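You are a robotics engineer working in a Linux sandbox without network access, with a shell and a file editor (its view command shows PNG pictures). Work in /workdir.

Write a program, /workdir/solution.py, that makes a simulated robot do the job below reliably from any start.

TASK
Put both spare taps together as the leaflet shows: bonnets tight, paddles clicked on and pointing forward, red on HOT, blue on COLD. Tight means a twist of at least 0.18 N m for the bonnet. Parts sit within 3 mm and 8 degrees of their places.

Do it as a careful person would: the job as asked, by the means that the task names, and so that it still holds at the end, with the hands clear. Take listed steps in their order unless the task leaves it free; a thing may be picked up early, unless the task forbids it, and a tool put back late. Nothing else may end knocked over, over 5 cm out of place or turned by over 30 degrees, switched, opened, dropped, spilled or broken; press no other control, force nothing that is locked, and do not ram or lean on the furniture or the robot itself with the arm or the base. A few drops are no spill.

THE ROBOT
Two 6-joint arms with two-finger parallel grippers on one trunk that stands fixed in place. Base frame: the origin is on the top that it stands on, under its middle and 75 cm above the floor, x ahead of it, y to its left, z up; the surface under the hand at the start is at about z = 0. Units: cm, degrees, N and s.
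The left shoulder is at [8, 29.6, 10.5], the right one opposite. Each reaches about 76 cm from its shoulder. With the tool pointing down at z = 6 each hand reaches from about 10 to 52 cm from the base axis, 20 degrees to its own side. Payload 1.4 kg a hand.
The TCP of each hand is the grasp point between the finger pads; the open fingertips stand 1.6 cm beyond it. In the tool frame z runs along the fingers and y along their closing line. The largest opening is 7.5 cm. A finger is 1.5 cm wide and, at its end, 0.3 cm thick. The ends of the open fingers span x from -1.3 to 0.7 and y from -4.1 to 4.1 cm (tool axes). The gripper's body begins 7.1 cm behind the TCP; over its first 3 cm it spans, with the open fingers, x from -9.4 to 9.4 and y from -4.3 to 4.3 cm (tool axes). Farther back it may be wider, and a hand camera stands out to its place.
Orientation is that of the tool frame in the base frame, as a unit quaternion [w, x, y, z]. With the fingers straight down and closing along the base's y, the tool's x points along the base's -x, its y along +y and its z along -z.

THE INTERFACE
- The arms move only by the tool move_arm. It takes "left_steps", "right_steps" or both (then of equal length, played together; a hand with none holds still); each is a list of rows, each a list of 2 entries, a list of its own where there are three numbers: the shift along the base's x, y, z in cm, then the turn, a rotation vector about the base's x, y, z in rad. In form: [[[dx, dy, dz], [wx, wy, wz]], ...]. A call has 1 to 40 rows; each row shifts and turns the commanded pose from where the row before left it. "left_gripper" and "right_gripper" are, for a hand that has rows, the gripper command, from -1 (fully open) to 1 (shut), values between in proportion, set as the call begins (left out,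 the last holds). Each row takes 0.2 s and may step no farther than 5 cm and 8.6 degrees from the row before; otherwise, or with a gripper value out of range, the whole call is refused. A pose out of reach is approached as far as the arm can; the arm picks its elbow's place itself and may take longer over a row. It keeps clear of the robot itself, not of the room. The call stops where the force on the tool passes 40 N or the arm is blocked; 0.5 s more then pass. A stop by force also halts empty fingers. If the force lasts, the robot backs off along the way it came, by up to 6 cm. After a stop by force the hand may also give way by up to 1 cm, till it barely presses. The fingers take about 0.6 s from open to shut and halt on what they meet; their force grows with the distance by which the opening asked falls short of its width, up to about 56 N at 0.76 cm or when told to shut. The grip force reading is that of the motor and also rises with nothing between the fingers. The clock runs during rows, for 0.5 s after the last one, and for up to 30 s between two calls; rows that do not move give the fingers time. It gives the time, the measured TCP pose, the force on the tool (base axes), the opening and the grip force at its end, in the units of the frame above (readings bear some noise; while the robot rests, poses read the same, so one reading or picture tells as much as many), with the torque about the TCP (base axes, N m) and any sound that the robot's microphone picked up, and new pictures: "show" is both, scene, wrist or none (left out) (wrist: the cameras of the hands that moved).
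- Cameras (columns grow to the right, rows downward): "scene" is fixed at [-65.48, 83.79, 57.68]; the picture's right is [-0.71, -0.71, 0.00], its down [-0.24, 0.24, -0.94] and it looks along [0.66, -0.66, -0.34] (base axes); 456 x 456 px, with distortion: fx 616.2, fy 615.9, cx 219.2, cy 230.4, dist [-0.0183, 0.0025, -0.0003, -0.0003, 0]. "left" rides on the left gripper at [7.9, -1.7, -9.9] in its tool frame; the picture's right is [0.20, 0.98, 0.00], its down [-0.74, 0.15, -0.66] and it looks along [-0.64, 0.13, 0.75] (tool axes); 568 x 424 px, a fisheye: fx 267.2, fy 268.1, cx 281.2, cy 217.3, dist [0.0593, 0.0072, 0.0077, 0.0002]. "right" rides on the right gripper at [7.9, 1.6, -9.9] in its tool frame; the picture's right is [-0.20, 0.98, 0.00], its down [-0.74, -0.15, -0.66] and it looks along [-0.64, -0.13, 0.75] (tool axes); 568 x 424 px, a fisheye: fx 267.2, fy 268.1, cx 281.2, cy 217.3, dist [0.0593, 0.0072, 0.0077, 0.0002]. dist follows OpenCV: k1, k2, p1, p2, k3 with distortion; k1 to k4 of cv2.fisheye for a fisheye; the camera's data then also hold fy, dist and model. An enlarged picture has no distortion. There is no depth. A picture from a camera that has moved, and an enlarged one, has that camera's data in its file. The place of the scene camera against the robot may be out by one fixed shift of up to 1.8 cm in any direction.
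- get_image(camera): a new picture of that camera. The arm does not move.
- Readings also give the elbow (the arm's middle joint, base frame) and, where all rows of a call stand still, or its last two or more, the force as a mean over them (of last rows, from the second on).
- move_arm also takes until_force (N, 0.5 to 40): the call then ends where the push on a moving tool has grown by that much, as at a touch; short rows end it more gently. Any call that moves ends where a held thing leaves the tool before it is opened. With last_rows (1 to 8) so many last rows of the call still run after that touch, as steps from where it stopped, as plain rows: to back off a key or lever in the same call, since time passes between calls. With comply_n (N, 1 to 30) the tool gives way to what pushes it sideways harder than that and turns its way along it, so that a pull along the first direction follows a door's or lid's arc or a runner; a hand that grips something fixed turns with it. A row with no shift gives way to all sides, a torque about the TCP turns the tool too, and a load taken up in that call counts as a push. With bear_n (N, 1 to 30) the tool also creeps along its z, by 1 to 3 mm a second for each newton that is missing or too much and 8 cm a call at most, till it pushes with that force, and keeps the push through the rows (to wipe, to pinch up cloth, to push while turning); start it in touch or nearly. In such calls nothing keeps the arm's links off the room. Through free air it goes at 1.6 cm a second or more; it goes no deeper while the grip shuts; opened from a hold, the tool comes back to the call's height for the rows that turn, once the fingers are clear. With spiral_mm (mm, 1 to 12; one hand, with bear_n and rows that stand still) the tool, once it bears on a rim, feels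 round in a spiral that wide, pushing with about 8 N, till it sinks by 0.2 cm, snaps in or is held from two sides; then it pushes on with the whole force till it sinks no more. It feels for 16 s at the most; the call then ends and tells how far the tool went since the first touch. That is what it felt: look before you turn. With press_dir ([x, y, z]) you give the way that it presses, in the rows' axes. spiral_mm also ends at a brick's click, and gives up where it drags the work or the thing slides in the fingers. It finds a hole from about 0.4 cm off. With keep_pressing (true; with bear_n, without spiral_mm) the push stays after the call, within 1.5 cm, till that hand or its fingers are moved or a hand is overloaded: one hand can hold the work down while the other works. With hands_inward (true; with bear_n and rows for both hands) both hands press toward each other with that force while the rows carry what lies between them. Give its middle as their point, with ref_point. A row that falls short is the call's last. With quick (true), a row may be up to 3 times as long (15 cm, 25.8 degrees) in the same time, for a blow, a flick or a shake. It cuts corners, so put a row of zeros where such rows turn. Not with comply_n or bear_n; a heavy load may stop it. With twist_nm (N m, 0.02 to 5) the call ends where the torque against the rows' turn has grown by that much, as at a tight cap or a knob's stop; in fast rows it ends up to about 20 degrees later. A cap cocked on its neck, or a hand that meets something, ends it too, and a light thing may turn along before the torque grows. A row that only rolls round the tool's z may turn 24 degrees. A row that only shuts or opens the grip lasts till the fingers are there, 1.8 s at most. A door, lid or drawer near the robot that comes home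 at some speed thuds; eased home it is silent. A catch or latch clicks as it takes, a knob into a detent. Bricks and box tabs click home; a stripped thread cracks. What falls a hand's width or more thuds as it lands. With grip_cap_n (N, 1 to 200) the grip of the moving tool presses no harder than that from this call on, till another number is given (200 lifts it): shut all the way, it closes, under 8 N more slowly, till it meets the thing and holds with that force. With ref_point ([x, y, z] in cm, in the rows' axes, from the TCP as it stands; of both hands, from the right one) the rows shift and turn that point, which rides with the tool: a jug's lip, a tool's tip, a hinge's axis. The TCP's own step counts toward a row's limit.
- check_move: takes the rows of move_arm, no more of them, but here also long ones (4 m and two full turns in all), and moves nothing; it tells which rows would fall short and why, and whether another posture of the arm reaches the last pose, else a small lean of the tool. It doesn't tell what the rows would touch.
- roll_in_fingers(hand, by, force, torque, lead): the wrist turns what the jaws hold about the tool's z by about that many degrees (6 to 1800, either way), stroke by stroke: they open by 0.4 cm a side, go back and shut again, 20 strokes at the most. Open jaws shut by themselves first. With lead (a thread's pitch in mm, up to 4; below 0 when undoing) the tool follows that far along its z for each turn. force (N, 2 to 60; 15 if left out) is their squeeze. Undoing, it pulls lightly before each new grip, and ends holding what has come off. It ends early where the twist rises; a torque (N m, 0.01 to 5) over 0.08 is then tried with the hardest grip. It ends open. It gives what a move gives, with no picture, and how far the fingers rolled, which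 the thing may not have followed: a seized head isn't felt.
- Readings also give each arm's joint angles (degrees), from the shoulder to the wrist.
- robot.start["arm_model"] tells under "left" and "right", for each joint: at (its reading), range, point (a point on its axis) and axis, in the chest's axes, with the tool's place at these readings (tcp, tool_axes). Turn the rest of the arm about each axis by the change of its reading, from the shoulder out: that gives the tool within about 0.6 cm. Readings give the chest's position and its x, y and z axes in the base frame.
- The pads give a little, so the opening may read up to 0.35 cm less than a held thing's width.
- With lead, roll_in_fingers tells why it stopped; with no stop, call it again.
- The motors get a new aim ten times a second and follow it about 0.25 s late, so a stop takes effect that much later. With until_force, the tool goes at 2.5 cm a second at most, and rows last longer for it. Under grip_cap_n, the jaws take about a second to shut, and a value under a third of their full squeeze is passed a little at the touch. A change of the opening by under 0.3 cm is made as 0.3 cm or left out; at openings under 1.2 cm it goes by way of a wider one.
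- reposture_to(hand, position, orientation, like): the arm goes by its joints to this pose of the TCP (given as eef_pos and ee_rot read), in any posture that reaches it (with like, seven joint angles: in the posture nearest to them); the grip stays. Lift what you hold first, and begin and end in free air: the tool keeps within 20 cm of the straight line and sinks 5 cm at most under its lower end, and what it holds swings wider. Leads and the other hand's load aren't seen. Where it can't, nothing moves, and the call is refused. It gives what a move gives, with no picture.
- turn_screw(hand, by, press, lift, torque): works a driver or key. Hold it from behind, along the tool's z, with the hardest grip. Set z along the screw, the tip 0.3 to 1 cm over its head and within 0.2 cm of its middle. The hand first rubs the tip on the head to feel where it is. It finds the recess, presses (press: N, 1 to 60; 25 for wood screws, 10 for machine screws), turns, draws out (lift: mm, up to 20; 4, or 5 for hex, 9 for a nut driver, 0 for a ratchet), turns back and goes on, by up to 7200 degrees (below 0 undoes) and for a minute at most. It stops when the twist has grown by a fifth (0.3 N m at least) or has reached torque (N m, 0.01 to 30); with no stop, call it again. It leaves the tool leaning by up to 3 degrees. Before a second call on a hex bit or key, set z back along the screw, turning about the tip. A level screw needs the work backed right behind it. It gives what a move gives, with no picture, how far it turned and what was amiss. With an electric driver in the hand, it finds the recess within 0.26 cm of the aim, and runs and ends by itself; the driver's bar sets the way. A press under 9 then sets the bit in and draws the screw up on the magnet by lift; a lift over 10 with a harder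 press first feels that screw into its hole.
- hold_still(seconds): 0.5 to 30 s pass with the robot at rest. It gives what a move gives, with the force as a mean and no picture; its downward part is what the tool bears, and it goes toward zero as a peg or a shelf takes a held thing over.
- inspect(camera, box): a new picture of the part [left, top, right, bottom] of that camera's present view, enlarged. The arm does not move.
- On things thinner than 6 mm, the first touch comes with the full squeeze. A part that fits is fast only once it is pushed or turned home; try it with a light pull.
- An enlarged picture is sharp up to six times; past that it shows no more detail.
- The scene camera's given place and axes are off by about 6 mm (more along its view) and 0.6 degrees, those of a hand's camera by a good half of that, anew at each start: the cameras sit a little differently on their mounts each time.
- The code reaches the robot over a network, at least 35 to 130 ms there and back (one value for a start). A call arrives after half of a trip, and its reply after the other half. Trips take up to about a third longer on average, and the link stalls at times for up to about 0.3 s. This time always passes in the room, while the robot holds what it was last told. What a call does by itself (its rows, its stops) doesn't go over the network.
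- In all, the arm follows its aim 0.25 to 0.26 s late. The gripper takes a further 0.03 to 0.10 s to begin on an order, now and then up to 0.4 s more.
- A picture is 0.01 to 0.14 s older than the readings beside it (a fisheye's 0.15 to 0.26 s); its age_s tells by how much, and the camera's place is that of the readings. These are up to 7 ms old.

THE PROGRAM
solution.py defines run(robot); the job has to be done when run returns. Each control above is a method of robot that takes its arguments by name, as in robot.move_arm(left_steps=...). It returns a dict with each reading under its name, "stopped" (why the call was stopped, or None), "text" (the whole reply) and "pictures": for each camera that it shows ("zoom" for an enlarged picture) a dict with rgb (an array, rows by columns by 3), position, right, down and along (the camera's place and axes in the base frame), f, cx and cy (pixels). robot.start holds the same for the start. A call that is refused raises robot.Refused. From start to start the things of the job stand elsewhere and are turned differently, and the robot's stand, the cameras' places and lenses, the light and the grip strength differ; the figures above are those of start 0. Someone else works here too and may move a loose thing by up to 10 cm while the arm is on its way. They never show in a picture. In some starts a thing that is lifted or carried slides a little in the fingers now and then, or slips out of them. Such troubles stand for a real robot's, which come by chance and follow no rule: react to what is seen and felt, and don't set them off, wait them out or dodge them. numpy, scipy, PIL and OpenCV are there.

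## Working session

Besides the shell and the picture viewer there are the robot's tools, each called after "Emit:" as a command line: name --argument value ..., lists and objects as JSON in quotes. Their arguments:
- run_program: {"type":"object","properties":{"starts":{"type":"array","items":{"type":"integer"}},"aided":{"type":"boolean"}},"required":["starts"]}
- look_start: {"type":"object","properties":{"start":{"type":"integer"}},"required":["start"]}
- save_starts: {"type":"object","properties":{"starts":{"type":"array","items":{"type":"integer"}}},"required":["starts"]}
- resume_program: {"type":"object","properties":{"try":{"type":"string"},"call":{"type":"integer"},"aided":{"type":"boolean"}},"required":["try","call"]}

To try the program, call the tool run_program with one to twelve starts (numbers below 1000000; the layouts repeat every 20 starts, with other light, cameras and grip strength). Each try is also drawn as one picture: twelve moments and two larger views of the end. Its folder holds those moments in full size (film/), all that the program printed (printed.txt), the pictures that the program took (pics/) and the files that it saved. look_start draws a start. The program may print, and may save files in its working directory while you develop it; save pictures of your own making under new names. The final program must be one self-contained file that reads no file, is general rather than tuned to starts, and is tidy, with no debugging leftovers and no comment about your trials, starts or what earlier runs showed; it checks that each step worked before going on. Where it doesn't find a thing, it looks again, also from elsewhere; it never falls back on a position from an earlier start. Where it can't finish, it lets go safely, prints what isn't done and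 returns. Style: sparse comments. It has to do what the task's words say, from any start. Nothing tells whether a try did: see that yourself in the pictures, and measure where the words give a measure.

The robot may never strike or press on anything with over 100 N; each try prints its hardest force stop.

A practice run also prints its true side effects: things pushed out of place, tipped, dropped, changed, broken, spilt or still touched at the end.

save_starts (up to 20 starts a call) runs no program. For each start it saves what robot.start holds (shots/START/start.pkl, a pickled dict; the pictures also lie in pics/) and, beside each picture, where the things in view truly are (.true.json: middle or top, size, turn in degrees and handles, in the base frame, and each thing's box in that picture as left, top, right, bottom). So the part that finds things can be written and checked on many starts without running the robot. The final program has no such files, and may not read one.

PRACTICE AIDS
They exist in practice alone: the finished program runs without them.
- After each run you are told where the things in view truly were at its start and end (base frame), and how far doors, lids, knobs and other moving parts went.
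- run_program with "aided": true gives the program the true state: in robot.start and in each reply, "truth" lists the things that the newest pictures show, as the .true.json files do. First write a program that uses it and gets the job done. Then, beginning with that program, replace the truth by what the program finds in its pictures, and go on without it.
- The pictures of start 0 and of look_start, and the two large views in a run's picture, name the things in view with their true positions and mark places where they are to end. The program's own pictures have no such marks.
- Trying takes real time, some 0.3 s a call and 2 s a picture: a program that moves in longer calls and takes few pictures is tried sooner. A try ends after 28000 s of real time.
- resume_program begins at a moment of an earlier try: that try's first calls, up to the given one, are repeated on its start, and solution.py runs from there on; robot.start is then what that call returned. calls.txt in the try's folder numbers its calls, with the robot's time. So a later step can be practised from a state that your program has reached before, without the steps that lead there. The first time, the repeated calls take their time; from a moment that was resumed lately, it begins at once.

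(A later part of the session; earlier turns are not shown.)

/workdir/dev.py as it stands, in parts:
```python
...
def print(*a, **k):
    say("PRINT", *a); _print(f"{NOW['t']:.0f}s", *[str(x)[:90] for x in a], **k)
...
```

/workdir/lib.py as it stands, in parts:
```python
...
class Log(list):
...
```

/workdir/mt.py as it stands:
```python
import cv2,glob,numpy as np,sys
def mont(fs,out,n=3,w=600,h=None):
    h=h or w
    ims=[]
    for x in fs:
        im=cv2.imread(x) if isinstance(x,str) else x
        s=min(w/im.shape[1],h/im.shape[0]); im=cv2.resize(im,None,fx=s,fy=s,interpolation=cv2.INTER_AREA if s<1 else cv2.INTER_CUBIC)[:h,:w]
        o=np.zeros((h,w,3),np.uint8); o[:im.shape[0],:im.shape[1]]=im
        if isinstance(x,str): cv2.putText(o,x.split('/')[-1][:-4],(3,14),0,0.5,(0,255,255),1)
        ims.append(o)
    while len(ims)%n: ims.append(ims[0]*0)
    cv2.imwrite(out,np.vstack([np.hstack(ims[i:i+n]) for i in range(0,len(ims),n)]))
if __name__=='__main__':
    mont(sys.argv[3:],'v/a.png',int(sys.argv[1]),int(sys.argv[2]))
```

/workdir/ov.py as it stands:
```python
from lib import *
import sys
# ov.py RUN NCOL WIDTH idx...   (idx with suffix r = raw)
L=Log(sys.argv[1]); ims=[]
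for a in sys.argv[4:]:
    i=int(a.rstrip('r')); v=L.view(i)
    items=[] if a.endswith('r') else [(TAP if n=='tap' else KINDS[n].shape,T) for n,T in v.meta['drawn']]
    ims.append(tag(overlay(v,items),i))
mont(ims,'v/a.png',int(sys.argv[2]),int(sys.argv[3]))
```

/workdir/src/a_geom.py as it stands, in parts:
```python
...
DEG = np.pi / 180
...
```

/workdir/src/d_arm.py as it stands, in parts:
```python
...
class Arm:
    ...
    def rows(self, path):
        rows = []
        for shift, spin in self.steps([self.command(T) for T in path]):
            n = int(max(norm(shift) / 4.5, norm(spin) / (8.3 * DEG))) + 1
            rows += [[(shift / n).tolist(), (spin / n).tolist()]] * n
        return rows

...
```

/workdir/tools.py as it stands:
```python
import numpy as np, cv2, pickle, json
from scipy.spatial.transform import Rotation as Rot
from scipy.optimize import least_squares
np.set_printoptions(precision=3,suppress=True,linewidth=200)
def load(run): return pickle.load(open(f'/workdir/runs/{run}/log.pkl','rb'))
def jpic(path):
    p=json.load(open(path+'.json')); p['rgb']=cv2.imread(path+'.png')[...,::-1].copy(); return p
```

Emit:
run_program --starts '[103,117]' --aided true

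```text
start 103: the program ran to its end; ended at 755 s after 550 calls; force stops 0; side effects: taps spring hot is still touched; picture: runs/017_start103/film.png
truly, at the start (base frame, cm): seal cup middle [17.9, -6.8, 1.5], turned 36.0 degrees; valve stem middle [39.7, 24.4, 2.2], turned -44.0 degrees; spring middle [23.8, 13.1, 1.2], turned -54.0 degrees; seal cup middle [16.6, 3.3, 1.5], turned 173.0 degrees; valve stem middle [22.1, -21.4, 2.7], turned 104.0 degrees; spring middle [31.0, -27.5, 1.2], turned -21.0 degrees; bonnet middle [31.7, 9.0, 1.8], turned -49.0 degrees; red paddle middle [28.5, -33.4, 1.3], turned 25.0 degrees; bonnet middle [32.4, -22.5, 1.8], turned 144.0 degrees; blue paddle middle [22.1, 27.0, 0.8], turned 103.0 degrees; leaflet middle [55.6, -36.2, 13.3], turned -90.0 degrees; blue cold water paddle middle [45.0, 24.8, 20.0], turned to -0.0 degrees (shut 0.0, open 20.0); drip tray grille middle [48.2, 30.2, 2.8], turned -92.0 degrees; drip tray middle [48.2, 30.2, 1.9], turned -92.0 degrees; tap holder middle [28.5, -8.0, 3.8], turned -90.0 degrees; tap kit board middle [28.5, -8.0, 0.7], turned -90.0 degrees
truly, at the end (base frame, cm): valve stem middle [28.2, -3.0, 7.7], turned -114.0 degrees; spring middle [28.1, -2.7, 14.7], turned -93.0 degrees; seal cup middle [28.3, -3.0, 5.7], turned 96.0 degrees; valve stem middle [28.3, -13.1, 7.7], turned 112.0 degrees; spring middle [28.2, -13.1, 7.7], turned 54.0 degrees; bonnet middle [31.7, 9.0, 1.8], turned -48.0 degrees; red paddle middle [28.5, -33.4, 1.3], turned 25.0 degrees; bonnet middle [32.4, -22.5, 1.8], turned 144.0 degrees; blue paddle middle [22.1, 27.0, 0.8], turned 103.0 degrees; tap holder middle [28.5, -8.0, 3.8], turned -90.0 degrees; tap kit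 board middle [28.5, -8.0, 0.7], turned -90.0 degrees; leaflet middle [55.6, -36.2, 13.3], turned -90.0 degrees; blue cold water paddle middle [45.0, 24.8, 20.0], turned to -0.0 degrees (shut 0.0, open 20.0); grey and yellow cloth middle [57.3, 2.3, 1.1], its own corners [[49.1, 9.0, 0.3], [44.2, 9.5, 0.3], [55.0, 12.8, 0.3], [48.2, 5.5, 0.8]], 32% lying open; dispenser plug middle [37.0, -72.5, 18.0], turned 180.0 degrees; drip tray grille middle [48.2, 30.2, 2.8], turned -92.0 degrees
truly, parts that move: blue cold water paddle turns from 0 (shut) to 20 (open) degrees: -0 at the start, -0 to -0 on the way, -0 at the end; red hot water paddle turns from 0 (shut) to 20 (open) degrees: -0 at the start, -0 to -0 on the way, -0 at the end
78s the seal cup does not sit in the fingers as it should; trying again
137s stopped in row 10 (right hand): the held thing left the tool; trying again
248s no seal cup is to be seen; trying again
359s no seal cup is to be seen; trying again
557s the left arm finds no clear way; trying again
619s the right arm finds no clear way; trying again
619s the right arm finds no clear way; trying again
619s the right arm finds no clear way; trying again
705s the spring did not go onto the HOT tap; trying again
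724s the spring did not go onto the HOT tap; trying again
740s the spring did not go onto the HOT tap; trying again
743s the left arm finds no clear way; trying again
745s the left arm finds no clear way; trying again
746s the left arm finds no clear way; trying again
748s the left arm finds no clear way; trying again
750s the left arm finds no clear way; trying again
752s the left arm finds no clear way; trying again
753s the left arm finds no clear way; trying again
Traceback (most recent call last):
  File "solution.py", line 1956, in dev_run
    body(robot)
    ~~~~^^^^^^^
  File "solution.py", line 1829, in run
    Job(robot).assemble()
    ~~~~~~~~~~~~~~~~~~~^^
  File "solution.py", line 1820, in assemble
    self.insist(self.fit, kind, self.lacking(kind))
    ~~~~~~~~~~~^^^^^^^^^^^^^^^^^^^^^^^^^^^^^^^^^^^^
  File "solution.py", line 1903, in g
    r = f(*a, **k)
  File "solution.py", line 1809, in insist
    raise Trouble("too many setbacks")
<run_path>.Trouble: too many setbacks

755s real 1664 cpu 218 calls 550

start 117: the program ran to its end; ended at 611 s after 489 calls; force stops 0; side effects: none; picture: runs/017_start117/film.png
truly, at the start (base frame, cm): seal cup middle [21.0, -0.8, 1.5], turned 170.0 degrees; valve stem middle [17.7, 21.5, 2.2], turned -122.0 degrees; spring middle [32.3, 17.8, 1.2], turned -116.0 degrees; seal cup middle [16.7, 3.5, 1.5], turned -22.0 degrees; valve stem middle [21.0, -17.5, 2.7], turned -18.0 degrees; spring middle [23.5, -22.3, 1.2], turned 83.0 degrees; bonnet middle [30.0, 7.0, 1.8], turned -90.0 degrees; red paddle middle [26.8, -31.0, 1.3], turned -58.0 degrees; bonnet middle [30.1, -21.9, 1.8], turned -111.0 degrees; blue paddle middle [25.5, 18.6, 1.3], turned 12.0 degrees; red hot water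 paddle middle [45.4, 35.1, 20.0], turned to -0.0 degrees (shut 0.0, open 20.0); leaflet middle [56.0, -40.0, 13.3], turned -92.0 degrees; blue cold water paddle middle [45.0, 24.8, 20.0], turned to -0.0 degrees (shut 0.0, open 20.0); drip tray grille middle [48.2, 30.2, 2.8], turned -92.0 degrees; drip tray middle [48.2, 30.2, 1.9], turned -92.0 degrees; tap holder middle [28.5, -8.0, 3.8], turned -90.0 degrees
truly, at the end (base frame, cm): valve stem middle [28.3, -3.0, 7.7], turned 83.0 degrees; spring middle [28.2, -2.9, 7.7], turned -146.0 degrees; valve stem middle [28.2, -13.1, 7.7], turned -21.0 degrees; spring middle [28.2, -13.1, 7.6], turned 96.0 degrees; bonnet middle [28.3, -13.0, 7.3], turned -54.0 degrees; red paddle middle [26.7, -31.0, 1.3], turned -58.0 degrees; bonnet middle [23.5, -20.1, 2.2], turned -123.0 degrees; blue paddle middle [25.5, 18.6, 1.3], turned 12.0 degrees; tap holder middle [28.5, -8.0, 3.8], turned -90.0 degrees; tap kit board middle [28.5, -8.0, 0.7], turned -90.0 degrees; red hot water paddle middle [45.4, 35.1, 20.0], turned to -0.0 degrees (shut 0.0, open 20.0); blue cold water paddle middle [45.0, 24.8, 20.0], turned to -0.0 degrees (shut 0.0, open 20.0); drip tray grille middle [48.2, 30.2, 2.8], turned -92.0 degrees; drip tray middle [48.2, 30.2, 1.9], turned -92.0 degrees; water dispenser middle [59.0, 29.7, 19.3], turned -92.0 degrees; grey and yellow cloth middle [57.3, 2.3, 1.1], its own corners [[49.1, 9.0, 0.3], [44.2, 9.5, 0.3], [55.0, 12.8, 0.3], [48.2, 5.5, 0.8]], 32% lying open
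truly, parts that move: red hot water paddle turns from 0 (shut) to 20 (open) degrees: -0 at the start, -0 to -0 on the way, -0 at the end; blue cold water paddle turns from 0 (shut) to 20 (open) degrees: -0 at the start, -0 to -0 on the way, -0 at the end
108s the seal cup does not sit in the fingers as it should; trying again
177s the valve stem did not go onto the COLD tap; trying again
192s the valve stem did not go onto the COLD tap; trying again
222s the valve stem is not where it was; trying again
241s the valve stem is not where it was; trying again
300s the valve stem did not go onto the HOT tap; trying again
427s stopped in row 10 (right hand): the held thing left the tool; trying again
432s the right arm finds no clear way; trying again
611s no way found to get the part onto a tap; trying again
611s no way found to get the part onto a tap; trying again
611s no way found to get the part onto a tap; trying again
611s no way found to get the part onto a tap; trying again
611s no way found to get the part onto a tap; trying again
611s no way found to get the part onto a tap; trying again
611s no way found to get the part onto a tap; trying again
611s no way found to get the part onto a tap; trying again
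611s no way found to get the part onto a tap; trying again
611s no way found to get the part onto a tap; trying again
Traceback (most recent call last):
  File "solution.py", line 1956, in dev_run
    body(robot)
    ~~~~^^^^^^^
  File "solution.py", line 1829, in run
    Job(robot).assemble()
    ~~~~~~~~~~~~~~~~~~~^^
  File "solution.py", line 1820, in assemble
    self.insist(self.fit, kind, self.lacking(kind))
    ~~~~~~~~~~~^^^^^^^^^^^^^^^^^^^^^^^^^^^^^^^^^^^^
  File "solution.py", line 1903, in g
    r = f(*a, **k)
  File "solution.py", line 1809, in insist
    raise Trouble("too many setbacks")
<run_path>.Trouble: too many setbacks

611s real 1441 cpu 105 calls 489
```

```bash
cd /workdir; cut -c1-210 runs/017_start103/trace.txt | sed -n 1,135p
```

```text
[10 c10 8s]   board 10 right True 0.87 242 moved mm/deg [-1.8  -4.02  1.85] [ 0.36  2.06 -0.07]
[12 c12 10s]   board 12 right True 0.89 244 moved mm/deg [ 0.57 -0.55 -0.25] [ 0.04  0.04 -0.67]
[14 c14 13s]   board 14 right True 0.88 211 moved mm/deg [-0.97  2.02  0.25] [ 0.03  0.08 -0.09]
[18 c18 22s]   board 18 left True 0.87 269 moved mm/deg [ 0.19 -0.31  1.03] [-0.64 -1.31 -1.39]
[20 c20 25s]   board 20 left True 0.86 261 moved mm/deg [ 1.17 -0.92  1.2 ] [-0.21  0.04 -0.07]
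[22 c22 30s]   board 22 left True 0.83 225 moved mm/deg [-0.59 -1.18 -0.12] [ 0.14 -0.01 -0.07]
[22 c22 30s] ==== insist g [8]
[24 c24 34s]   board 24 left True 0.83 275 moved mm/deg [-0.12 -0.08  0.1 ] [ 0.04 -0.02  0.05]
[25 c25 34s]   sight 25 seal cup 0.83; seal cup 0.74
[26 c26 34s]   sight 26 spring 0.71; bonnet 0.84; valve stem 0.59
[28 c28 39s]   board 28 left True 0.84 184 moved mm/deg [-0.37  0.14  0.41] [-0.02 -0.08 -0.03]
[29 c29 39s]   sight 29 seal cup 0.66; seal cup 0.68; spring 0.46
[30 c30 39s]   sight 30 spring 0.47; blue paddle 0.69; valve stem 0.58
[32 c32 46s]   board 32 left True 0.55 58 moved mm/deg [ 1.41 -2.25  0.35] [ 0.01 -0.05 -0.07]
[33 c33 46s]   sight 33 spring 0.60; bonnet 0.85; blue paddle 0.78; valve stem 0.57
[34 c34 46s]   sight 34 
[37 c37 52s]   board 37 right False 0.22 54 moved mm/deg [ 0.  0. -0.] [ 0. -0.  0.]
[37 c37 52s]   board 37 right True 0.95 54 moved mm/deg [-4.55  9.87  0.31] [-0.09 -0.01  0.13]
[38 c38 52s]   sight 38 red paddle 0.87; bonnet 0.89; spring 0.63
[40 c40 55s]   board 40 right True 0.89 88 moved mm/deg [ 3.6  -1.37 -1.27] [-0.22 -0.31 -0.05]
[41 c41 55s]   sight 41 
[42 c42 55s]   sight 42 red paddle 0.81; valve stem 0.87; spring 0.55; bonnet 0.89
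[44 c44 60s]   board 44 right True 0.95 153 moved mm/deg [ 0.45 -0.21 -0.04] [-0.09 -0.11 -0.01]
[45 c45 60s]   sight 45 valve stem 0.83; bonnet 0.84; spring 0.49
[47 c47 63s]   board 47 right True 0.91 282 moved mm/deg [ 0.03 -0.    0.14] [ 0.03  0.02 -0.03]
[48 c48 63s]   sight 48 valve stem 0.87; red paddle 0.84; bonnet 0.87; spring 0.52
[49 c49 63s]   sight 49 seal cup 0.78; seal cup 0.76; spring 0.46
[49 c49 63s]   map bonnet [31.78  9.37  1.89] lean 0 yaw 0 sc 0.84 trust 140
[49 c49 63s]   map blue paddle [21.75 27.15  0.7 ] lean 1 yaw 13 sc 0.78 trust 128
[49 c49 63s]   map valve stem [39.92 24.86  2.16] lean 0 yaw 0 sc 0.59 trust 40
[49 c49 63s]   map valve stem [ 22.28 -21.04   2.71] lean 0 yaw -0 sc 0.87 trust 110
[49 c49 63s]   map red paddle [ 28.92 -32.97   1.22] lean 1 yaw -65 sc 0.87 trust 261
[49 c49 63s]   map bonnet [ 32.51 -22.16   1.77] lean 0 yaw 0 sc 0.89 trust 295
[49 c49 63s]   map spring [ 31.37 -27.2    1.18] lean 0 yaw 0 sc 0.63 trust 92
[49 c49 63s]   map seal cup [18.03 -6.27  1.53] lean 0 yaw 0 sc 0.78 trust 130
[49 c49 63s]   map seal cup [16.72  3.57  1.49] lean 0 yaw 0 sc 0.83 trust 142
[49 c49 63s]   map spring [24.02 13.39  1.22] lean 0 yaw 0 sc 0.71 trust 102
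[49 c49 63s] ==== insist fit ['seal cup', ['HOT', 'COLD']]
[49 c49 63s]  choose right cost 0.0 G [18.04 -6.27  3.23] yaw 63 pitch -0  seal cup [18.03 -6.27  1.53] lean 0 yaw 0 sc 0.78
[51 c51 69s]   board 51 right True 0.85 156 moved mm/deg [ 0.23 -0.39  0.58] [0.08 0.23 0.03]
[52 c52 69s]   sight 52 seal cup 0.78
[53 c53 69s]   relocate 53 seal cup [17.92 -6.33  1.78] lean 0 yaw 0 sc 0.85 [0.06 0.32 0.64]
[53 c53 69s]  choose right cost 0.0 G [17.92 -6.33  3.48] yaw 63 pitch -0  seal cup [17.92 -6.33  1.78] lean 0 yaw 0 sc 0.78
[55 c55 72s]   relocate 55 seal cup [17.95 -6.38  1.69] lean 0 yaw 0 sc 0.86 [ 0.35 -0.48 -0.89]
[56 c56 74s]   lower left 0.03 z 3.42 F [0.6, -0.5, 0.4]
[57 c57 78s]   close 1.47 6.90 F [0.2, -0.6, 0.8]
[58 c58 78s]   held 58 False 1.00 open 1.47 mid [0.05 0.   1.72] moved [0. 0. 0.] [0. 0. 0.]
[58 c58 78s] PRINT the seal cup does not sit in the fingers as it should; trying again
[58 c58 78s]  recover
[60 c60 81s]  put_down right cost 2.0 G [19.56  0.37  3.28] yaw 60 pitch -0 
[62 c62 83s]   board 62 right True 0.74 186 moved mm/deg [-0.39 -0.91 -0.27] [ 0.07 -0.03  0.04]
[63 c63 83s]   sight 63 seal cup 0.86
[64 c64 83s]   held 64 False 1.00 open 1.47 mid [0.05 0.   1.72] moved [0. 0. 0.] [0. 0. 0.]
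[65 c65 88s]   stop/heard: stopped in row 3 (right hand): the force on the tool changed by as muc None
[65 c65 88s]   lower left 0.10 z 3.22 F [0.2, 0.4, 1.6]
[67 c67 91s]  choose right cost 1.3 G [19.53  0.32  3.25] yaw 66 pitch -0  seal cup [19.53  0.32  1.55] lean 0 yaw 60 sc 1.00
[69 c69 92s]   board 69 right True 0.80 173 moved mm/deg [-0.08 -0.38  0.14] [ 0.07 -0.03  0.04]
[70 c70 92s]   sight 70 seal cup 0.87; seal cup 0.90
[71 c71 92s]   relocate 71 seal cup [19.54  0.35  1.65] lean 0 yaw 0 sc 0.93 [-0.04 -0.02  0.08]
[71 c71 92s]  choose right cost 0.9 G [19.54  0.35  3.35] yaw 66 pitch -0  seal cup [19.54  0.35  1.65] lean 0 yaw 0 sc 0.90
[73 c73 95s]   relocate 73 seal cup [19.57  0.37  1.59] lean 0 yaw 0 sc 0.93 [ 0.28  0.23 -0.61]
[74 c74 97s]   lower left 0.06 z 3.34 F [-0.1, 0.0, -0.2]
[75 c75 100s]   close 1.65 3.10 F [-0.2, -1.5, 0.8]
[76 c76 100s]   held 76 True 0.55 open 1.65 mid [-0.19  0.02  1.77] moved [-1.47  0.18  0.21] [-0.74 -0.78 -0.08]
[77 c77 102s]  insert right cost 0.3 G [ 28.2  -12.76   9.28] yaw 38 pitch -1 COLD
[79 c79 105s]   board 79 right True 0.92 235 moved mm/deg [ 0.03  0.04 -0.02] [-0.   -0.04 -0.03]
[80 c80 105s]   held 80 True 0.60 open 1.65 mid [-0.19  0.02  1.78] moved [-0.03  0.02  0.12] [-0.44  0.28  0.01]
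[80 c80 105s]   tap 80 COLD moved [0.39 0.04 0.53] part [-0.2   1.45 91.27] lean [ 0.5  -0.41]
[86 c86 110s]   held 86 True 0.62 open 1.65 mid [-0.19  0.02  1.78] moved [ 0.   -0.01 -0.02] [-0.18 -0.1   0.02]
[86 c86 110s]   tap 86 COLD moved [-0.1   0.74  0.13] part [ 0.31 -0.73 75.09] lean [-0.02 -0.44]
[88 c88 112s]   held 88 True 0.63 open 1.65 mid [-0.19  0.02  1.78] moved [ 0.01  0.05 -0.  ] [-0.31  0.05 -0.02]
[88 c88 112s]   tap 88 COLD moved [-0.32  0.46  0.17] part [ 0.44 -0.45 75.24] lean [ 0.31 -0.24]
[90 c90 113s]   held 90 True 0.63 open 1.65 mid [-0.18  0.02  1.78] moved [ 0.04  0.   -0.04] [-0.15  0.12  0.01]
[90 c90 113s]   tap 90 COLD moved [-0.06  0.18  0.18] part [ 0.12 -0.31 75.19] lean [ 0.36 -0.21]
[91 c91 116s]   stop/heard: stopped in row 2 (right hand): the force on the tool changed by as muc None
[92 c92 117s]   stop/heard: stopped in row 1 (right hand): the force on the tool changed by as muc None
[92 c92 117s]   lower left 0.33 z 9.43 F [-1.0, -0.1, -0.9]
[95 c95 119s]   on_tap 95 None
[95 c95 119s] ==== insist fit ['seal cup', ['HOT']]
[95 c95 119s]  choose right cost 1.1 G [16.51  3.74  3.35] yaw 73 pitch -0  seal cup [16.52  3.74  1.66] lean 0 yaw 0 sc 0.87
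[97 c97 123s]   board 97 right True 0.81 127 moved mm/deg [ 0.08 -0.24 -0.04] [0.01 0.   0.03]
[98 c98 123s]   sight 98 seal cup 0.80
[99 c99 123s]   relocate 99 seal cup [16.61  3.71  1.62] lean 0 yaw 0 sc 0.87 [ 0.02 -0.06 -0.08]
[99 c99 123s]  choose right cost 1.1 G [16.6   3.72  3.32] yaw 73 pitch -0  seal cup [16.61  3.71  1.62] lean 0 yaw 0 sc 0.80
[101 c101 126s]   relocate 101 seal cup [16.7   3.67  1.59] lean 0 yaw 0 sc 0.89 [ 0.9  -0.46 -0.28]
[102 c102 128s]   lower left -0.03 z 3.26 F [0.9, 0.2, 0.4]
[104 c104 132s]   close 1.68 2.70 F [-0.7, -0.1, 0.1]
[105 c105 132s]   held 105 True 0.55 open 1.68 mid [ 0.06 -0.    1.56] moved [ 0.07 -0.    0.2 ] [-0.1  -0.64 -0.  ]
[106 c106 134s]  insert right cost 0.7 G [28.37 -2.61  9.07] yaw 51 pitch -1 HOT
[107 c107 137s]   stop/heard: stopped in row 10 (right hand): the held thing left the tool; the comm None
[107 c107 137s] PRINT stopped in row 10 (right hand): the held thing left the tool; trying again
[107 c107 137s]  recover
[110 c110 141s]  search seal cup
[114 c114 151s]   board 114 left True 0.82 266 moved mm/deg [-0.03  0.41  0.16] [-0.03  0.05 -0.09]
[115 c115 151s]   sight 115 
[116 c116 151s]   sight 116 spring 0.52; blue paddle 0.73
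[118 c118 156s]   board 118 left True 0.68 143 moved mm/deg [-0.5   0.29 -0.46] [ 0.05 -0.03 -0.02]
[119 c119 156s]   sight 119 spring 0.55; bonnet 0.85
[121 c121 158s]   board 121 left True 0.77 55 moved mm/deg [-0.73  0.19 -0.2 ] [ 0.05 -0.06 -0.07]
[122 c122 158s]   sight 122 spring 0.62; bonnet 0.88
[126 c126 167s]   board 126 right True 0.90 216 moved mm/deg [0.02 0.01 0.01] [ 0.05 -0.    0.03]
[127 c127 167s]   sight 127 bonnet 0.92
[129 c129 170s]   board 129 right True 0.91 237 moved mm/deg [-0.25  0.31  0.04] [ 0.03  0.08 -0.05]
[130 c130 170s]   sight 130 
[130 c130 170s]   map valve stem [39.92 24.86  2.16] lean 0 yaw 0 sc 0.59 trust 40
[130 c130 170s]   map valve stem [ 22.28 -21.04   2.71] lean 0 yaw -0 sc 0.87 trust 110
[130 c130 170s]   map red paddle [ 28.92 -32.97   1.22] lean 1 yaw -65 sc 0.87 trust 261
[130 c130 170s]   map spring [ 31.37 -27.2    1.18] lean 0 yaw 0 sc 0.63 trust 92
[130 c130 170s]   map blue paddle [21.75 27.15  0.7 ] lean 1 yaw 13 sc 0.78 trust 166
[130 c130 170s]   map spring [24.02 13.39  1.22] lean 0 yaw 0 sc 0.71 trust 170
[130 c130 170s]   map bonnet [31.78  9.37  1.89] lean 0 yaw 0 sc 0.84 trust 285
[130 c130 170s]   map bonnet [ 32.45 -22.07   1.87] lean 0 yaw 0 sc 0.92 trust 378
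[135 c135 182s]   board 135 left True 0.81 226 moved mm/deg [-0.02 -0.12  0.14] [ 0.05  0.   -0.07]
[136 c136 182s]   sight 136 
[137 c137 182s]   sight 137 spring 0.72; bonnet 0.84
[139 c139 185s]   board 139 left True 0.79 250 moved mm/deg [-0.68 -0.27  0.26] [ 0.03  0.05 -0.03]
[140 c140 185s]   sight 140 bonnet 0.77
[142 c142 189s]   board 142 left True 0.78 196 moved mm/deg [-0.18 -0.15 -0.01] [-0.01 -0.01 -0.01]
[143 c143 189s]   sight 143 spring 0.65; bonnet 0.85; valve stem 0.70
[145 c145 193s]   board 145 left True 0.88 149 moved mm/deg [-0.16 -0.17 -0.01] [-0.04 -0.06  0.01]
[146 c146 193s]   sight 146 spring 0.47
[147 c147 193s]   sight 147 blue paddle 0.75; valve stem 0.62
[149 c149 197s]   board 149 left True 0.71 280 moved mm/deg [-0.04  0.34 -0.25] [ 0.03 -0.04 -0.02]
[150 c150 197s]   sight 150 
[152 c152 200s]   board 152 left True 0.58 221 moved mm/deg [ 0.08  0.32 -0.24] [ 0.04 -0.05 -0.05]
[153 c153 200s]   sight 153 
[155 c155 203s]   board 155 left True 0.35 52 moved mm/deg [-0.76 -0.01 -0.1 ] [ 0.05 -0.04 -0.11]
[156 c156 203s]   sight 156 blue paddle 0.69
[157 c157 203s]   sight 157 
[159 c159 207s]   board 159 left True 0.42 34 moved mm/deg [-0.76 -0.4  -0.09] [ 0.06 -0.01 -0.03]
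[160 c160 207s]   sight 160 valve stem 0.55; blue paddle 0.68
[163 c163 215s]   board 163 right True 0.89 30 moved mm/deg [ 0.39  0.13 -0.  ] [ 0.01  0.01 -0.05]
[164 c164 215s]   sight 164 spring 0.35
[165 c165 215s]   sight 165 
[167 c167 220s]   board 167 right True 0.91 42 moved mm/deg [ 0.18 -0.2   0.04] [ 0.02 -0.    0.03]
```

```bash
cd /workdir; grep -v "  board\|  sight.* $\|  map" runs/017_start103/trace.txt | cut -c1-180 | awk -F'[[ ]' '$2>240' | grep -v "  sight" | sed -n 1,130p
```

```text
[262 c262 359s] PRINT no seal cup is to be seen; trying again
[262 c262 359s]  recover
[262 c262 359s]  search seal cup
[325 c325 460s]  choose right cost 1.9 G [24.74 -0.06  4.4 ] yaw 118 pitch -0  seal cup [24.74 -0.06  2.71] lean 0 yaw 0 sc 0.77
[329 c329 471s]   relocate 329 seal cup [24.75  0.04  2.66] lean 0 yaw 0 sc 0.94 [ 0.11  1.05 -0.47]
[329 c329 471s]  choose right cost 2.7 G [24.75  0.04  4.35] yaw 118 pitch -0  seal cup [24.75  0.04  2.66] lean 0 yaw 0 sc 0.77
[331 c331 473s]   relocate 331 seal cup [24.72  0.02  2.68] lean 0 yaw 0 sc 0.92 [-0.32 -0.16  0.17]
[332 c332 475s]   lower left -0.00 z 4.37 F [-0.2, -0.9, -0.8]
[333 c333 478s]   close 1.65 3.00 F [-0.5, -0.9, 0.5]
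[334 c334 478s]   held 334 True 0.48 open 1.65 mid [-0.    0.01  1.69] moved [-0.36  0.12  0.04] [-0.23 -0.42  0.02]
[335 c335 480s]  insert right cost 1.3 G [28.33 -2.66  9.2 ] yaw 66 pitch -0 HOT
[338 c338 483s]   held 338 True 0.55 open 1.65 mid [-0.03  0.02  1.72] moved [-0.29  0.11  0.21] [-0.46 -0.77 -0.  ]
[338 c338 483s]   tap 338 HOT moved [ 0.75 -0.03  0.16] part [-1.88  0.75 92.03] lean [-0.26 -1.39]
[344 c344 489s]   held 344 True 0.56 open 1.65 mid [-0.03  0.02  1.72] moved [-0.04 -0.04  0.06] [-0.36 -0.07 -0.01]
[344 c344 489s]   tap 344 HOT moved [-0.54 -0.12 -0.08] part [ 0.75 -0.5  75.81] lean [0.4  0.02]
[347 c347 492s]   held 347 True 0.54 open 1.65 mid [-0.04  0.02  1.73] moved [-0.01 -0.04  0.11] [-0.15  0.18 -0.  ]
[347 c347 492s]   tap 347 HOT moved [-0.93  1.32  0.22] part [ 0.97 -1.49 74.86] lean [ 0.22 -0.13]
[349 c349 494s]   held 349 True 0.55 open 1.65 mid [-0.04  0.02  1.74] moved [-0.05  0.02  0.06] [-0.16 -0.05 -0.01]
[349 c349 494s]   tap 349 HOT moved [ 0.01 -0.07 -0.15] part [-0.17  0.   75.15] lean [-0.14 -0.13]
[350 c350 496s]   lower left 0.19 z 9.22 F [2.3, 1.9, 3.6]
[353 c353 499s]   on_tap 353 (array([ 0.02, -0.01,  4.69]), np.float64(0.89), 'yaw', np.float64(-0.0))
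[353 c353 499s] ==== insist fit ['valve stem', ['HOT', 'COLD']]
[354 c354 499s]  choose right cost 0.2 G [ 22.28 -21.04   4.8 ] yaw 29 pitch -0  valve stem [ 22.28 -21.04   2.71] lean 0 yaw -0 sc 0.87
[359 c359 503s]   relocate 359 valve stem [ 22.23 -21.     2.9 ] lean 0 yaw -0 sc 0.83 [-0.46 -0.1   1.38]
[360 c360 503s]  choose right cost 0.2 G [ 22.23 -21.     4.99] yaw 29 pitch -0  valve stem [ 22.23 -21.     2.9 ] lean 0 yaw -0 sc 0.89
[362 c362 505s]   relocate 362 valve stem [ 22.21 -21.01   2.87] lean 0 yaw -0 sc 0.79 [-0.19 -0.09 -0.31]
[363 c363 507s]   lower left -0.07 z 4.89 F [0.3, -0.2, 0.2]
[364 c364 510s]   close 0.49 17.80 F [-0.7, -1.2, 0.0]
[365 c365 510s]   held 365 True 0.82 open 0.49 mid [-0.1  -0.01  2.  ] moved [-0.17 -0.14 -0.18] [ 0.01 -0.71  0.05]
[366 c366 512s]  insert right cost 0.0 G [ 28.27 -12.7    9.76] yaw 38 pitch -1 COLD
[370 c370 515s]   held 370 True 0.76 open 0.53 mid [-0.09 -0.02  2.01] moved [ 0.06 -0.05  0.05] [-0.07 -0.34  0.02]
[370 c370 515s]   tap 370 COLD moved [-0.17  0.87  0.53] part [ 1.28  0.15 90.01] lean [-0.13 -0.71]
[376 c376 520s]   held 376 True 0.76 open 0.53 mid [-0.09 -0.02  2.01] moved [ 0.02 -0.03  0.01] [-0.04 -0.09  0.01]
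[376 c376 520s]   tap 376 COLD moved [0.56 0.19 0.6 ] part [-0.81 -0.8  74.53] lean [-0.23  0.06]
[381 c381 525s]   held 381 True 0.78 open 0.53 mid [-0.09 -0.02  1.99] moved [ 0.01  0.03 -0.12] [-0.06 -0.01 -0.01]
[381 c381 525s]   tap 381 COLD moved [-0.51 -0.43  0.44] part [ 0.45  0.65 74.91] lean [ 0.08 -0.03]
[383 c383 527s]   held 383 True 0.80 open 0.53 mid [-0.09 -0.02  1.98] moved [ 0.01  0.02 -0.11] [ 0.    0.23 -0.01]
[383 c383 527s]   tap 383 COLD moved [0.23 0.51 0.71] part [-0.39 -0.79 73.77] lean [0.06 0.3 ]
[388 c388 531s]   held 388 True 0.83 open 0.53 mid [-0.09 -0.02  1.99] moved [ 0.01 -0.04  0.1 ] [ 0.09 -0.13  0.01]
[388 c388 531s]   tap 388 COLD moved [0.09 0.06 0.44] part [-0.46  0.19 72.89] lean [-0.09 -0.08]
[389 c389 534s]   lower left 0.15 z 9.76 F [0.8, 1.2, 1.5]
[392 c392 536s]   on_tap 392 (array([ 0.01, -0.03,  5.41]), np.float64(0.82), 'yaw', np.float64(-0.0))
[392 c392 536s] ==== insist fit ['valve stem', ['HOT']]
[392 c392 536s]  choose left cost 5.9 G [39.02 24.57  4.15] yaw -9 pitch 46  valve stem [39.59 24.47  2.16] lean 0 yaw -0 sc 0.68
[398 c398 545s]   relocate 398 valve stem [39.75 24.22  2.37] lean 0 yaw 0 sc 0.58 [ 1.65 -2.5   2.07]
[398 c398 545s]  choose left cost 5.4 G [39.18 24.17  4.36] yaw 5 pitch 46  valve stem [39.75 24.22  2.37] lean 0 yaw 0 sc 0.68
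[401 c401 550s]   relocate 401 valve stem [39.81 24.38  2.37] lean 0 yaw 0 sc 0.56 [0.62 1.54 0.01]
[402 c402 552s]   lower left 0.01 z 4.38 F [-0.2, 0.4, 0.3]
[403 c403 555s]   close 0.53 9.90 F [0.3, 1.0, -0.2]
[404 c404 555s]   held 404 True 0.55 open 0.53 mid [1.06 0.01 1.76] moved [-0.35  0.07 -0.06] [-0.02 -0.06  0.15]
[405 c405 557s]  put_down left cost 2.5 G [18.27  0.78  4.69] yaw -60 pitch 46 
[405 c405 557s] PRINT the left arm finds no clear way; trying again
[405 c405 557s]  recover
[407 c407 560s]  put_down left cost 3.0 G [18.27  0.78  4.69] yaw -60 pitch 46 
[411 c411 566s]   held 411 True 0.75 open 0.53 mid [1.06 0.01 1.76] moved [ 0.05 -0.01  0.03] [-0.05  0.05  0.09]
[412 c412 575s]   stop/heard: stopped in row 3 (left hand): the force on the tool changed by as much None
[413 c413 576s]   stop/heard: stopped in row 1 (left hand): the force on the tool changed by as much None
[413 c413 576s]   lower left 0.45 z 5.00 F [-0.1, 0.3, 0.5]
[415 c415 579s]  choose right cost 1.0 G [18.53  0.32  4.8 ] yaw 68 pitch -0  valve stem [18.53  0.32  2.71] lean 0 yaw -60 sc 1.00
[421 c421 590s]   relocate 421 valve stem [18.1   0.94  2.93] lean 0 yaw 0 sc 0.89 [-0.29 -0.52  1.4 ]
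[421 c421 590s]  choose right cost 1.4 G [18.1   0.95  5.02] yaw 69 pitch -0  valve stem [18.1   0.94  2.93] lean 0 yaw 0 sc 0.89
[423 c423 594s]   relocate 423 valve stem [18.16  0.92  3.01] lean 0 yaw 0 sc 0.82 [ 0.53 -0.23  0.76]
[424 c424 596s]   lower left 0.04 z 5.14 F [0.2, 1.0, 1.2]
[425 c425 599s]   close 0.49 17.50 F [-0.5, 0.4, -0.2]
[426 c426 599s]   held 426 True 0.84 open 0.49 mid [ 0.05 -0.03  2.11] moved [ 0.37 -0.25 -0.22] [ 0.26 -0.66 -0.01]
[427 c427 601s]  insert right cost 1.3 G [28.34 -2.6   9.87] yaw 66 pitch -1 HOT
[430 c430 603s]   held 430 True 0.75 open 0.49 mid [ 0.05 -0.02  2.1 ] moved [ 0.07  0.   -0.06] [ 0.03 -0.14  0.  ]
[430 c430 603s]   tap 430 HOT moved [0.12 0.78 0.25] part [ 0.85  1.76 92.59] lean [-0.25 -0.56]
[436 c436 609s]   held 436 True 0.73 open 0.49 mid [ 0.06 -0.02  2.09] moved [ 0.08  0.02 -0.14] [ 0.01 -0.03  0.01]
[436 c436 609s]   tap 436 HOT moved [-0.01 -0.38  0.09] part [ 0.15  0.65 75.44] lean [-0.1 -0.2]
[441 c441 613s]   held 441 True 0.77 open 0.49 mid [ 0.07 -0.02  2.07] moved [ 0.06  0.01 -0.18] [ 0. -0.  0.]
[441 c441 613s]   tap 441 HOT moved [0.35 0.38 0.52] part [-0.36 -0.38 73.22] lean [0.07 0.18]
[442 c442 616s]   stop/heard: stopped in row 2 (right hand): the force on the tool changed by as muc None
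[442 c442 616s]   lower left 0.09 z 9.77 F [0.3, -0.1, 3.5]
[445 c445 619s]   on_tap 445 None
[445 c445 619s] ==== insist fit ['spring', ['HOT', 'COLD']]
[445 c445 619s]  choose right cost 2.3 G [ 31.1  -27.07   2.61] yaw 67 pitch -0  spring [ 31.1  -27.07   1.18] lean 0 yaw 0 sc 0.79
[445 c445 619s] PRINT the right arm finds no clear way; trying again
[445 c445 619s]  recover
[445 c445 619s]  choose right cost 2.6 G [ 31.1  -27.07   2.61] yaw 67 pitch -0  spring [ 31.1  -27.07   1.18] lean 0 yaw 0 sc 0.79
[445 c445 619s] PRINT the right arm finds no clear way; trying again
[445 c445 619s]  recover
[445 c445 619s]  choose right cost 2.7 G [ 31.1  -27.07   2.61] yaw 67 pitch -0  spring [ 31.1  -27.07   1.18] lean 0 yaw 0 sc 0.79
[445 c445 619s] PRINT the right arm finds no clear way; trying again
[445 c445 619s]  recover
[445 c445 619s]  choose right cost 3.6 G [ 30.94 -27.     2.61] yaw -23 pitch 15  spring [ 31.1  -27.07   1.18] lean 0 yaw 0 sc 0.79
[449 c449 631s]   relocate 449 spring [ 31.29 -27.09   1.12] lean 0 yaw 0 sc 0.76 [-0.03 -0.11 -0.23]
[449 c449 631s]  choose right cost 3.6 G [ 31.13 -27.02   2.54] yaw -23 pitch 15  spring [ 31.29 -27.09   1.12] lean 0 yaw 0 sc 0.74
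[451 c451 636s]   relocate 451 spring [ 31.23 -27.01   1.09] lean 0 yaw 0 sc 0.75 [-0.61  0.71 -0.26]
[452 c452 638s]   lower left 0.09 z 2.60 F [-0.6, 0.2, 0.5]
[454 c454 642s]   close 1.12 17.80 F [-1.1, 0.5, -0.5]
[455 c455 642s]   held 455 True 0.72 open 1.12 mid [ 0.12 -0.01  1.3 ] moved [-0.01 -0.08 -0.14] [ 0.02 -1.53 -0.04]
[456 c456 644s]  insert right cost 1.9 G [ 28.21 -12.81   9.17] yaw 53 pitch 13 COLD
[459 c459 648s]   held 459 True 0.79 open 1.12 mid [ 0.13 -0.02  1.36] moved [ 0.09 -0.12  0.6 ] [-0.11 -2.91  0.03]
[459 c459 648s]   tap 459 COLD moved [0.23 1.67 0.79] part [  1.05  -1.64 117.56] lean [-2.25 -2.41]
[465 c465 654s]   held 465 True 0.78 open 1.12 mid [ 0.12 -0.03  1.35] moved [-0.09 -0.07 -0.11] [ 0.1  -1.05 -0.08]
[465 c465 654s]   tap 465 COLD moved [-0.16 -0.5   0.78] part [  0.45   0.96 103.06] lean [-0.68 -0.67]
[469 c469 657s]   held 469 True 0.79 open 1.12 mid [ 0.12 -0.03  1.35] moved [-0.   -0.04 -0.01] [ 0.16 -0.19 -0.09]
[469 c469 657s]   tap 469 COLD moved [-0.06 -0.02  0.96] part [ -0.14  -0.04 102.6 ] lean [-0.18  0.16]
[470 c470 660s]   lower left 0.12 z 9.23 F [-0.6, -0.3, 0.6]
[473 c473 663s]   on_tap 473 (array([ 0.02, -0.01,  6.8 ]), np.float64(0.64), 'yaw', np.float64(-0.0))
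[473 c473 663s] ==== insist fit ['spring', ['HOT']]
[473 c473 663s]  choose left cost 4.1 G [23.92 13.57  2.59] yaw -58 pitch 15  spring [24.02 13.43  1.17] lean 0 yaw 0 sc 0.72
[479 c479 672s]   relocate 479 spring [24.01 12.98  1.17] lean 0 yaw 0 sc 0.64 [ 0.05  0.18 -0.  ]
[479 c479 672s]  choose left cost 4.2 G [23.84 13.02  2.6 ] yaw -13 pitch 15  spring [24.01 12.98  1.17] lean 0 yaw 0 sc 0.69
[482 c482 678s]   relocate 482 spring [24.26 13.08  1.18] lean 0 yaw 0 sc 0.60 [2.47 1.   0.05]
[483 c483 680s]   lower left 0.03 z 2.64 F [0.3, -0.5, 0.7]
[484 c484 683s]   close 1.15 10.80 F [-0.4, 1.2, 0.1]
[485 c485 683s]   held 485 True 0.62 open 1.15 mid [-0.04  0.02  1.44] moved [-2.56  0.19 -0.08] [ 0.01 -0.18 -0.14]
[486 c486 684s]  insert left cost 3.2 G [28.08 -2.35  9.26] yaw -56 pitch 15 HOT
[489 c489 687s]   held 489 True 0.65 open 1.15 mid [-0.05  0.02  1.46] moved [-0.09 -0.02  0.18] [ 0.04 -0.74 -0.02]
[489 c489 687s]   tap 489 HOT moved [-0.42  0.63  0.44] part [  0.87  -1.03 118.67] lean [-0.56  1.1 ]
[495 c495 693s]   held 495 True 0.66 open 1.15 mid [-0.04  0.02  1.53] moved [0.1  0.06 0.68] [-0.17 -1.57  0.09]
[495 c495 693s]   tap 495 HOT moved [-0.18 -0.37  0.72] part [  1.05  -1.09 105.43] lean [-1.29  1.67]
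[497 c497 695s]   held 497 True 0.68 open 1.15 mid [-0.06  0.03  1.51] moved [-0.21  0.08 -0.14] [-0.14 -2.13  0.06]
[497 c497 695s]   tap 497 HOT moved [ 0.19 -0.3   0.43] part [  0.08  -0.02 103.49] lean [-1.32  1.62]
[502 c502 699s]   held 502 True 0.69 open 1.15 mid [-0.06  0.03  1.51] moved [ 0.01  0.01 -0.08] [-0.23  0.28  0.11]
[502 c502 699s]   tap 502 HOT moved [0.32 0.64 1.12] part [ -1.11  -0.31 101.3 ] lean [ 0.23 -0.58]
[505 c505 702s]   held 505 True 0.68 open 1.15 mid [-0.05  0.03  1.5 ] moved [ 0.02  0.02 -0.11] [-0.01  0.76 -0.01]
[505 c505 702s]   tap 505 HOT moved [0.52 0.05 1.11] part [ -0.86   0.22 103.69] lean [ 0.55 -0.47]
[506 c506 704s]   stop/heard: stopped in row 2 (left hand): the force on the tool changed by as much None
[507 c507 705s]   stop/heard: stopped in row 1 (left hand): the force on the tool changed by as much None
[507 c507 705s]   lower left 2.60 z 11.84 F [-0.7, 2.2, -0.5]
[507 c507 705s] PRINT the spring did not go onto the HOT tap; trying again
[507 c507 705s]  recover
[509 c509 708s]  insert left cost 4.0 G [28.04 -2.46  9.33] yaw -41 pitch 11 HOT
[512 c512 710s]   held 512 True 0.69 open 1.15 mid [-0.04  0.04  1.6 ] moved [0.17 0.06 1.03] [-0.07 -0.63  0.02]
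[512 c512 710s]   tap 512 HOT moved [0.85 1.04 0.75] part [ -1.96  -0.76 116.56] lean [-0.27  0.21]
[518 c518 716s]   held 518 True 0.65 open 1.15 mid [-0.04  0.05  1.6 ] moved [-0.06  0.13  0.06] [-0.05 -1.05 -0.03]
[518 c518 716s]   tap 518 HOT moved [-0.75 -0.53  0.97] part [  1.23   0.96 103.3 ] lean [-0.86  0.79]
```

```bash
cd /workdir; rm -f v/a.png; python3 ov.py 017_start103 4 380 55 58 76 80 86 95 105 108r 2>&1 | tail -1; python3 ov.py 017_start103 4 380 55 58 58r 76 80 86 95 105
```

```text
KeyError: 'view'
```

View /workdir/v/a.png

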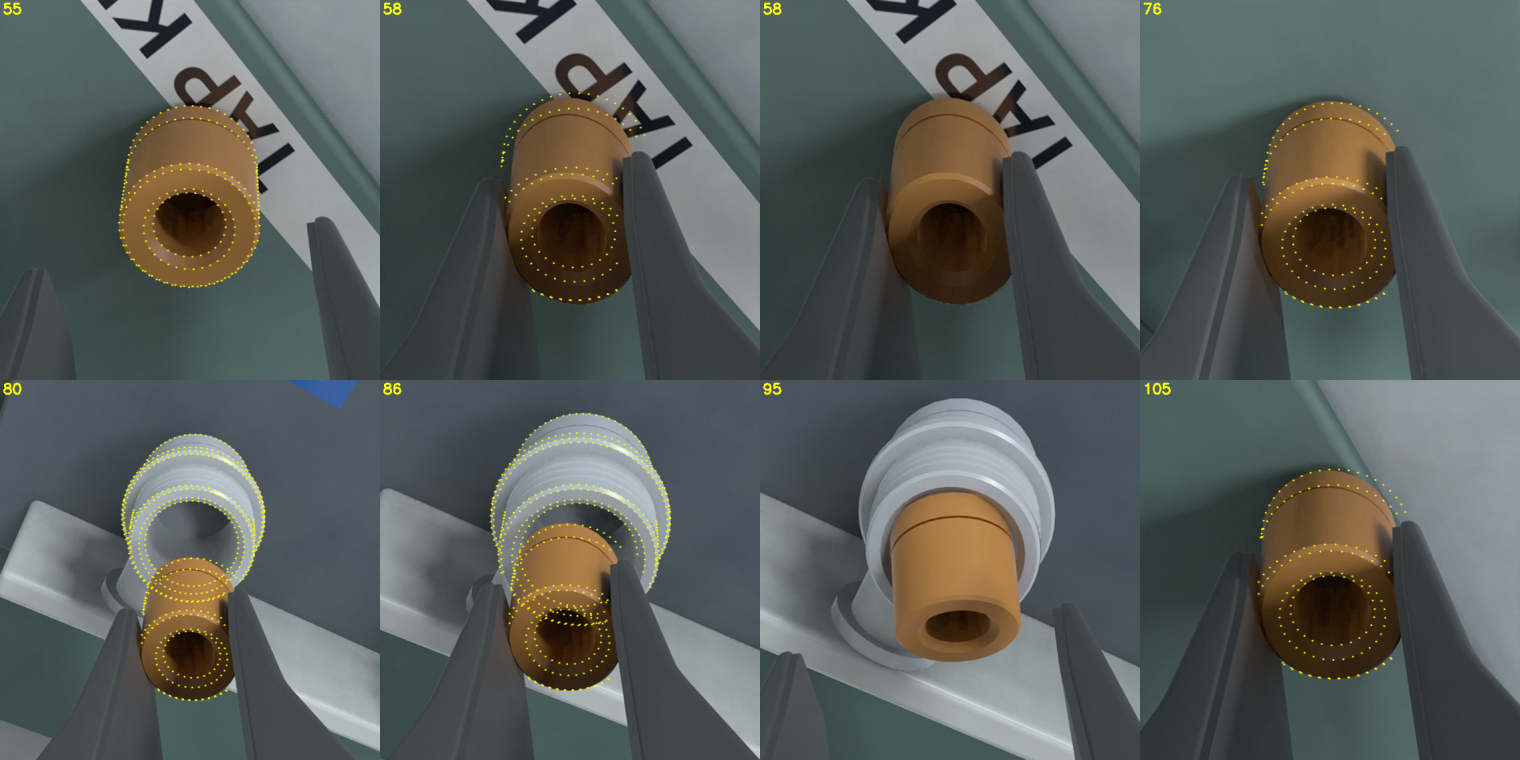

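```bash
cd /workdir; cat > calls.py <<'EOF'
from lib import *
import sys
np.set_printoptions(precision=2,suppress=True,linewidth=200)
L=Log(sys.argv[1])
for i in range(int(sys.argv[2]),int(sys.argv[3])+1):
    n,k,r=L[i]
    if n!='move_arm': print(i,n); continue
    h='left' if 'left_steps' in k else 'right'; rows=np.array(k[h+'_steps'])
    print(i,h[0],'t',r['time_s'],'n',len(rows),'d',rows[:,0].sum(0),'w',rows[:,1].sum(0)/DEG,{a.split('_')[-1] if 'gripper' in a else a:round(b,2) for a,b in k.items() if 'steps' not in a},'->',r[h+'_eef_pos'],'F',r[h+'_contact_force'],'M',r[h+'_wrist_torque'],'o',r[h+'_opening'],r[h+'_finger_force'],(r['stopped'] or '')[11:int(sys.argv[4]) if len(sys.argv)>4 else 20],r.get('heard') or '')
EOF
python3 calls.py 017_start103 56 57 300;  python3 calls.py 017_start103 89 94 300; python3 calls.py 017_start103 102 109 300; grep -n "cup" exp/*.py | cut -c1-220 | head -20
```

```text
56 r t 74.0 n 2 d [ 0.02  0.02 -2.16] w [0.39 0.13 0.44] {'until_force': 5} -> [17.41, -5.73, 3.65] F [0.6, -0.5, 0.4] M [0.01, -0.01, 0.0] o 3.22 0.0  
57 r t 77.8 n 8 d [0 0 0] w [0. 0. 0.] {'grip_cap_n': 4, 'gripper': 1.0} -> [17.39, -5.72, 3.58] F [0.2, -0.6, 0.8] M [0.05, -0.04, 0.0] o 1.47 6.9  
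89 r t 113.4 n 1 d [-0.06  0.06 -0.02] w [-0.24 -0.3  -0.07] {} -> [27.92, -12.51, 10.63] F [0.6, -0.1, -0.9] M [0.0, 0.01, 0.01] o 1.65 3.4  
90 inspect
91 r t 115.6 n 2 d [-0.02  0.06 -1.27] w [-0.2  -0.35 -0.06] {'until_force': 4} -> [27.89, -12.42, 9.84] F [-0.8, -0.4, -0.1] M [0.02, -0.03, -0.02] o 1.65 4.0 row 2 (right hand): the force on the tool changed by as much as was asked; the commanded pose now lies on the row's line, as far along as the tool got 
92 r t 116.7 n 1 d [ 0.01 -0.03 -0.48] w [0.12 0.12 0.2 ] {'until_force': 4} -> [28.01, -12.42, 9.7] F [-1.0, -0.1, -0.9] M [0.01, 0.02, 0.02] o 1.65 3.2 row 1 (right hand): the force on the tool changed by as much as was asked; the commanded pose now lies on the row's line, as far along as the tool got 
93 r t 118.3 n 4 d [0 0 0] w [0. 0. 0.] {'gripper': 0.15} -> [27.98, -12.44, 9.8] F [-0.3, -0.8, 1.1] M [0.01, -0.04, 0.02] o 3.25 0.0  
94 r t 119.4 n 2 d [-0.03 -0.02  2.5 ] w [-0.01  0.01  0.  ] {} -> [27.94, -12.44, 12.2] F [0.1, -0.3, -1.1] M [0.0, -0.02, 0.02] o 3.25 0.0  
102 r t 128.3 n 2 d [ 0.18  0.11 -2.07] w [-0.05 -0.01  0.33] {'until_force': 5} -> [15.92, 4.55, 3.8] F [0.9, 0.2, 0.4] M [0.0, 0.03, -0.01] o 3.25 0.0  
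103 r t 129.1 n 1 d [ 0.1  -0.19  0.02] w [ 0.11 -0.02 -0.08] {} -> [16.11, 4.39, 3.67] F [0.0, 0.7, 0.4] M [-0.02, 0.0, -0.03] o 3.25 0.0  
104 r t 132.3 n 8 d [0 0 0] w [0. 0. 0.] {'grip_cap_n': 4, 'gripper': 1.0} -> [16.09, 4.42, 3.71] F [-0.7, -0.1, 0.1] M [0.01, -0.03, -0.01] o 1.68 2.7  
105 inspect
106 r t 134.1 n 4 d [-0.03 -0.1   4.5 ] w [-0.03  0.01 -0.  ] {} -> [16.08, 4.23, 7.92] F [-0.5, 0.7, -0.1] M [0.01, 0.02, 0.02] o 1.68 3.6  
107 r t 136.6 n 10 d [11.85 -6.6   4.22] w [ -0.65  -0.13 -22.25] {} -> [28.02, -2.42, 12.38] F [0.5, 1.6, 0.7] M [-0.03, -0.01, 0.0] o 0.14 0.1 row 10 (right hand): the held thing left the tool; the commanded pose is now the measured one 
108 r t 138.2 n 5 d [0 0 0] w [0. 0. 0.] {} -> [28.0, -2.45, 12.33] F [-0.2, 1.4, 0.2] M [0.0, 0.02, 0.02] o 0.0 40.1  
109 r t 139.8 n 4 d [0 0 0] w [0. 0. 0.] {'gripper': 0.65} -> [28.0, -2.45, 12.31] F [1.2, 0.2, 0.1] M [0.02, -0.01, 0.02] o 1.29 0.1  
exp/e1_.py:4:    for kind, zg, force, op in (("seal cup", 2.3, 6, 4.0), ("valve stem", 4.7, 15, 3.5), ("spring", 2.2, 5, 3.5), ("bonnet", 2.6, 20, 5.5)):
exp/e3_.py:6:    x.pick(a, "seal cup", CUP, (25.9, -23.4), 2.75, 10, 4.0, yaw=-30 * DEG)
exp/e3_.py:7:    tap = x.aim(a, CUP, "HOT", RIM, 45 * DEG); x.mem["tap"] = tap; x.save("cup")
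exp/e3_.py:13:    x.save("cupin")
exp/e4_.py:2:    x = X.load(robot, "/workdir/runs/010_start24/cupin.pkl"); a = x.arms[1]
```

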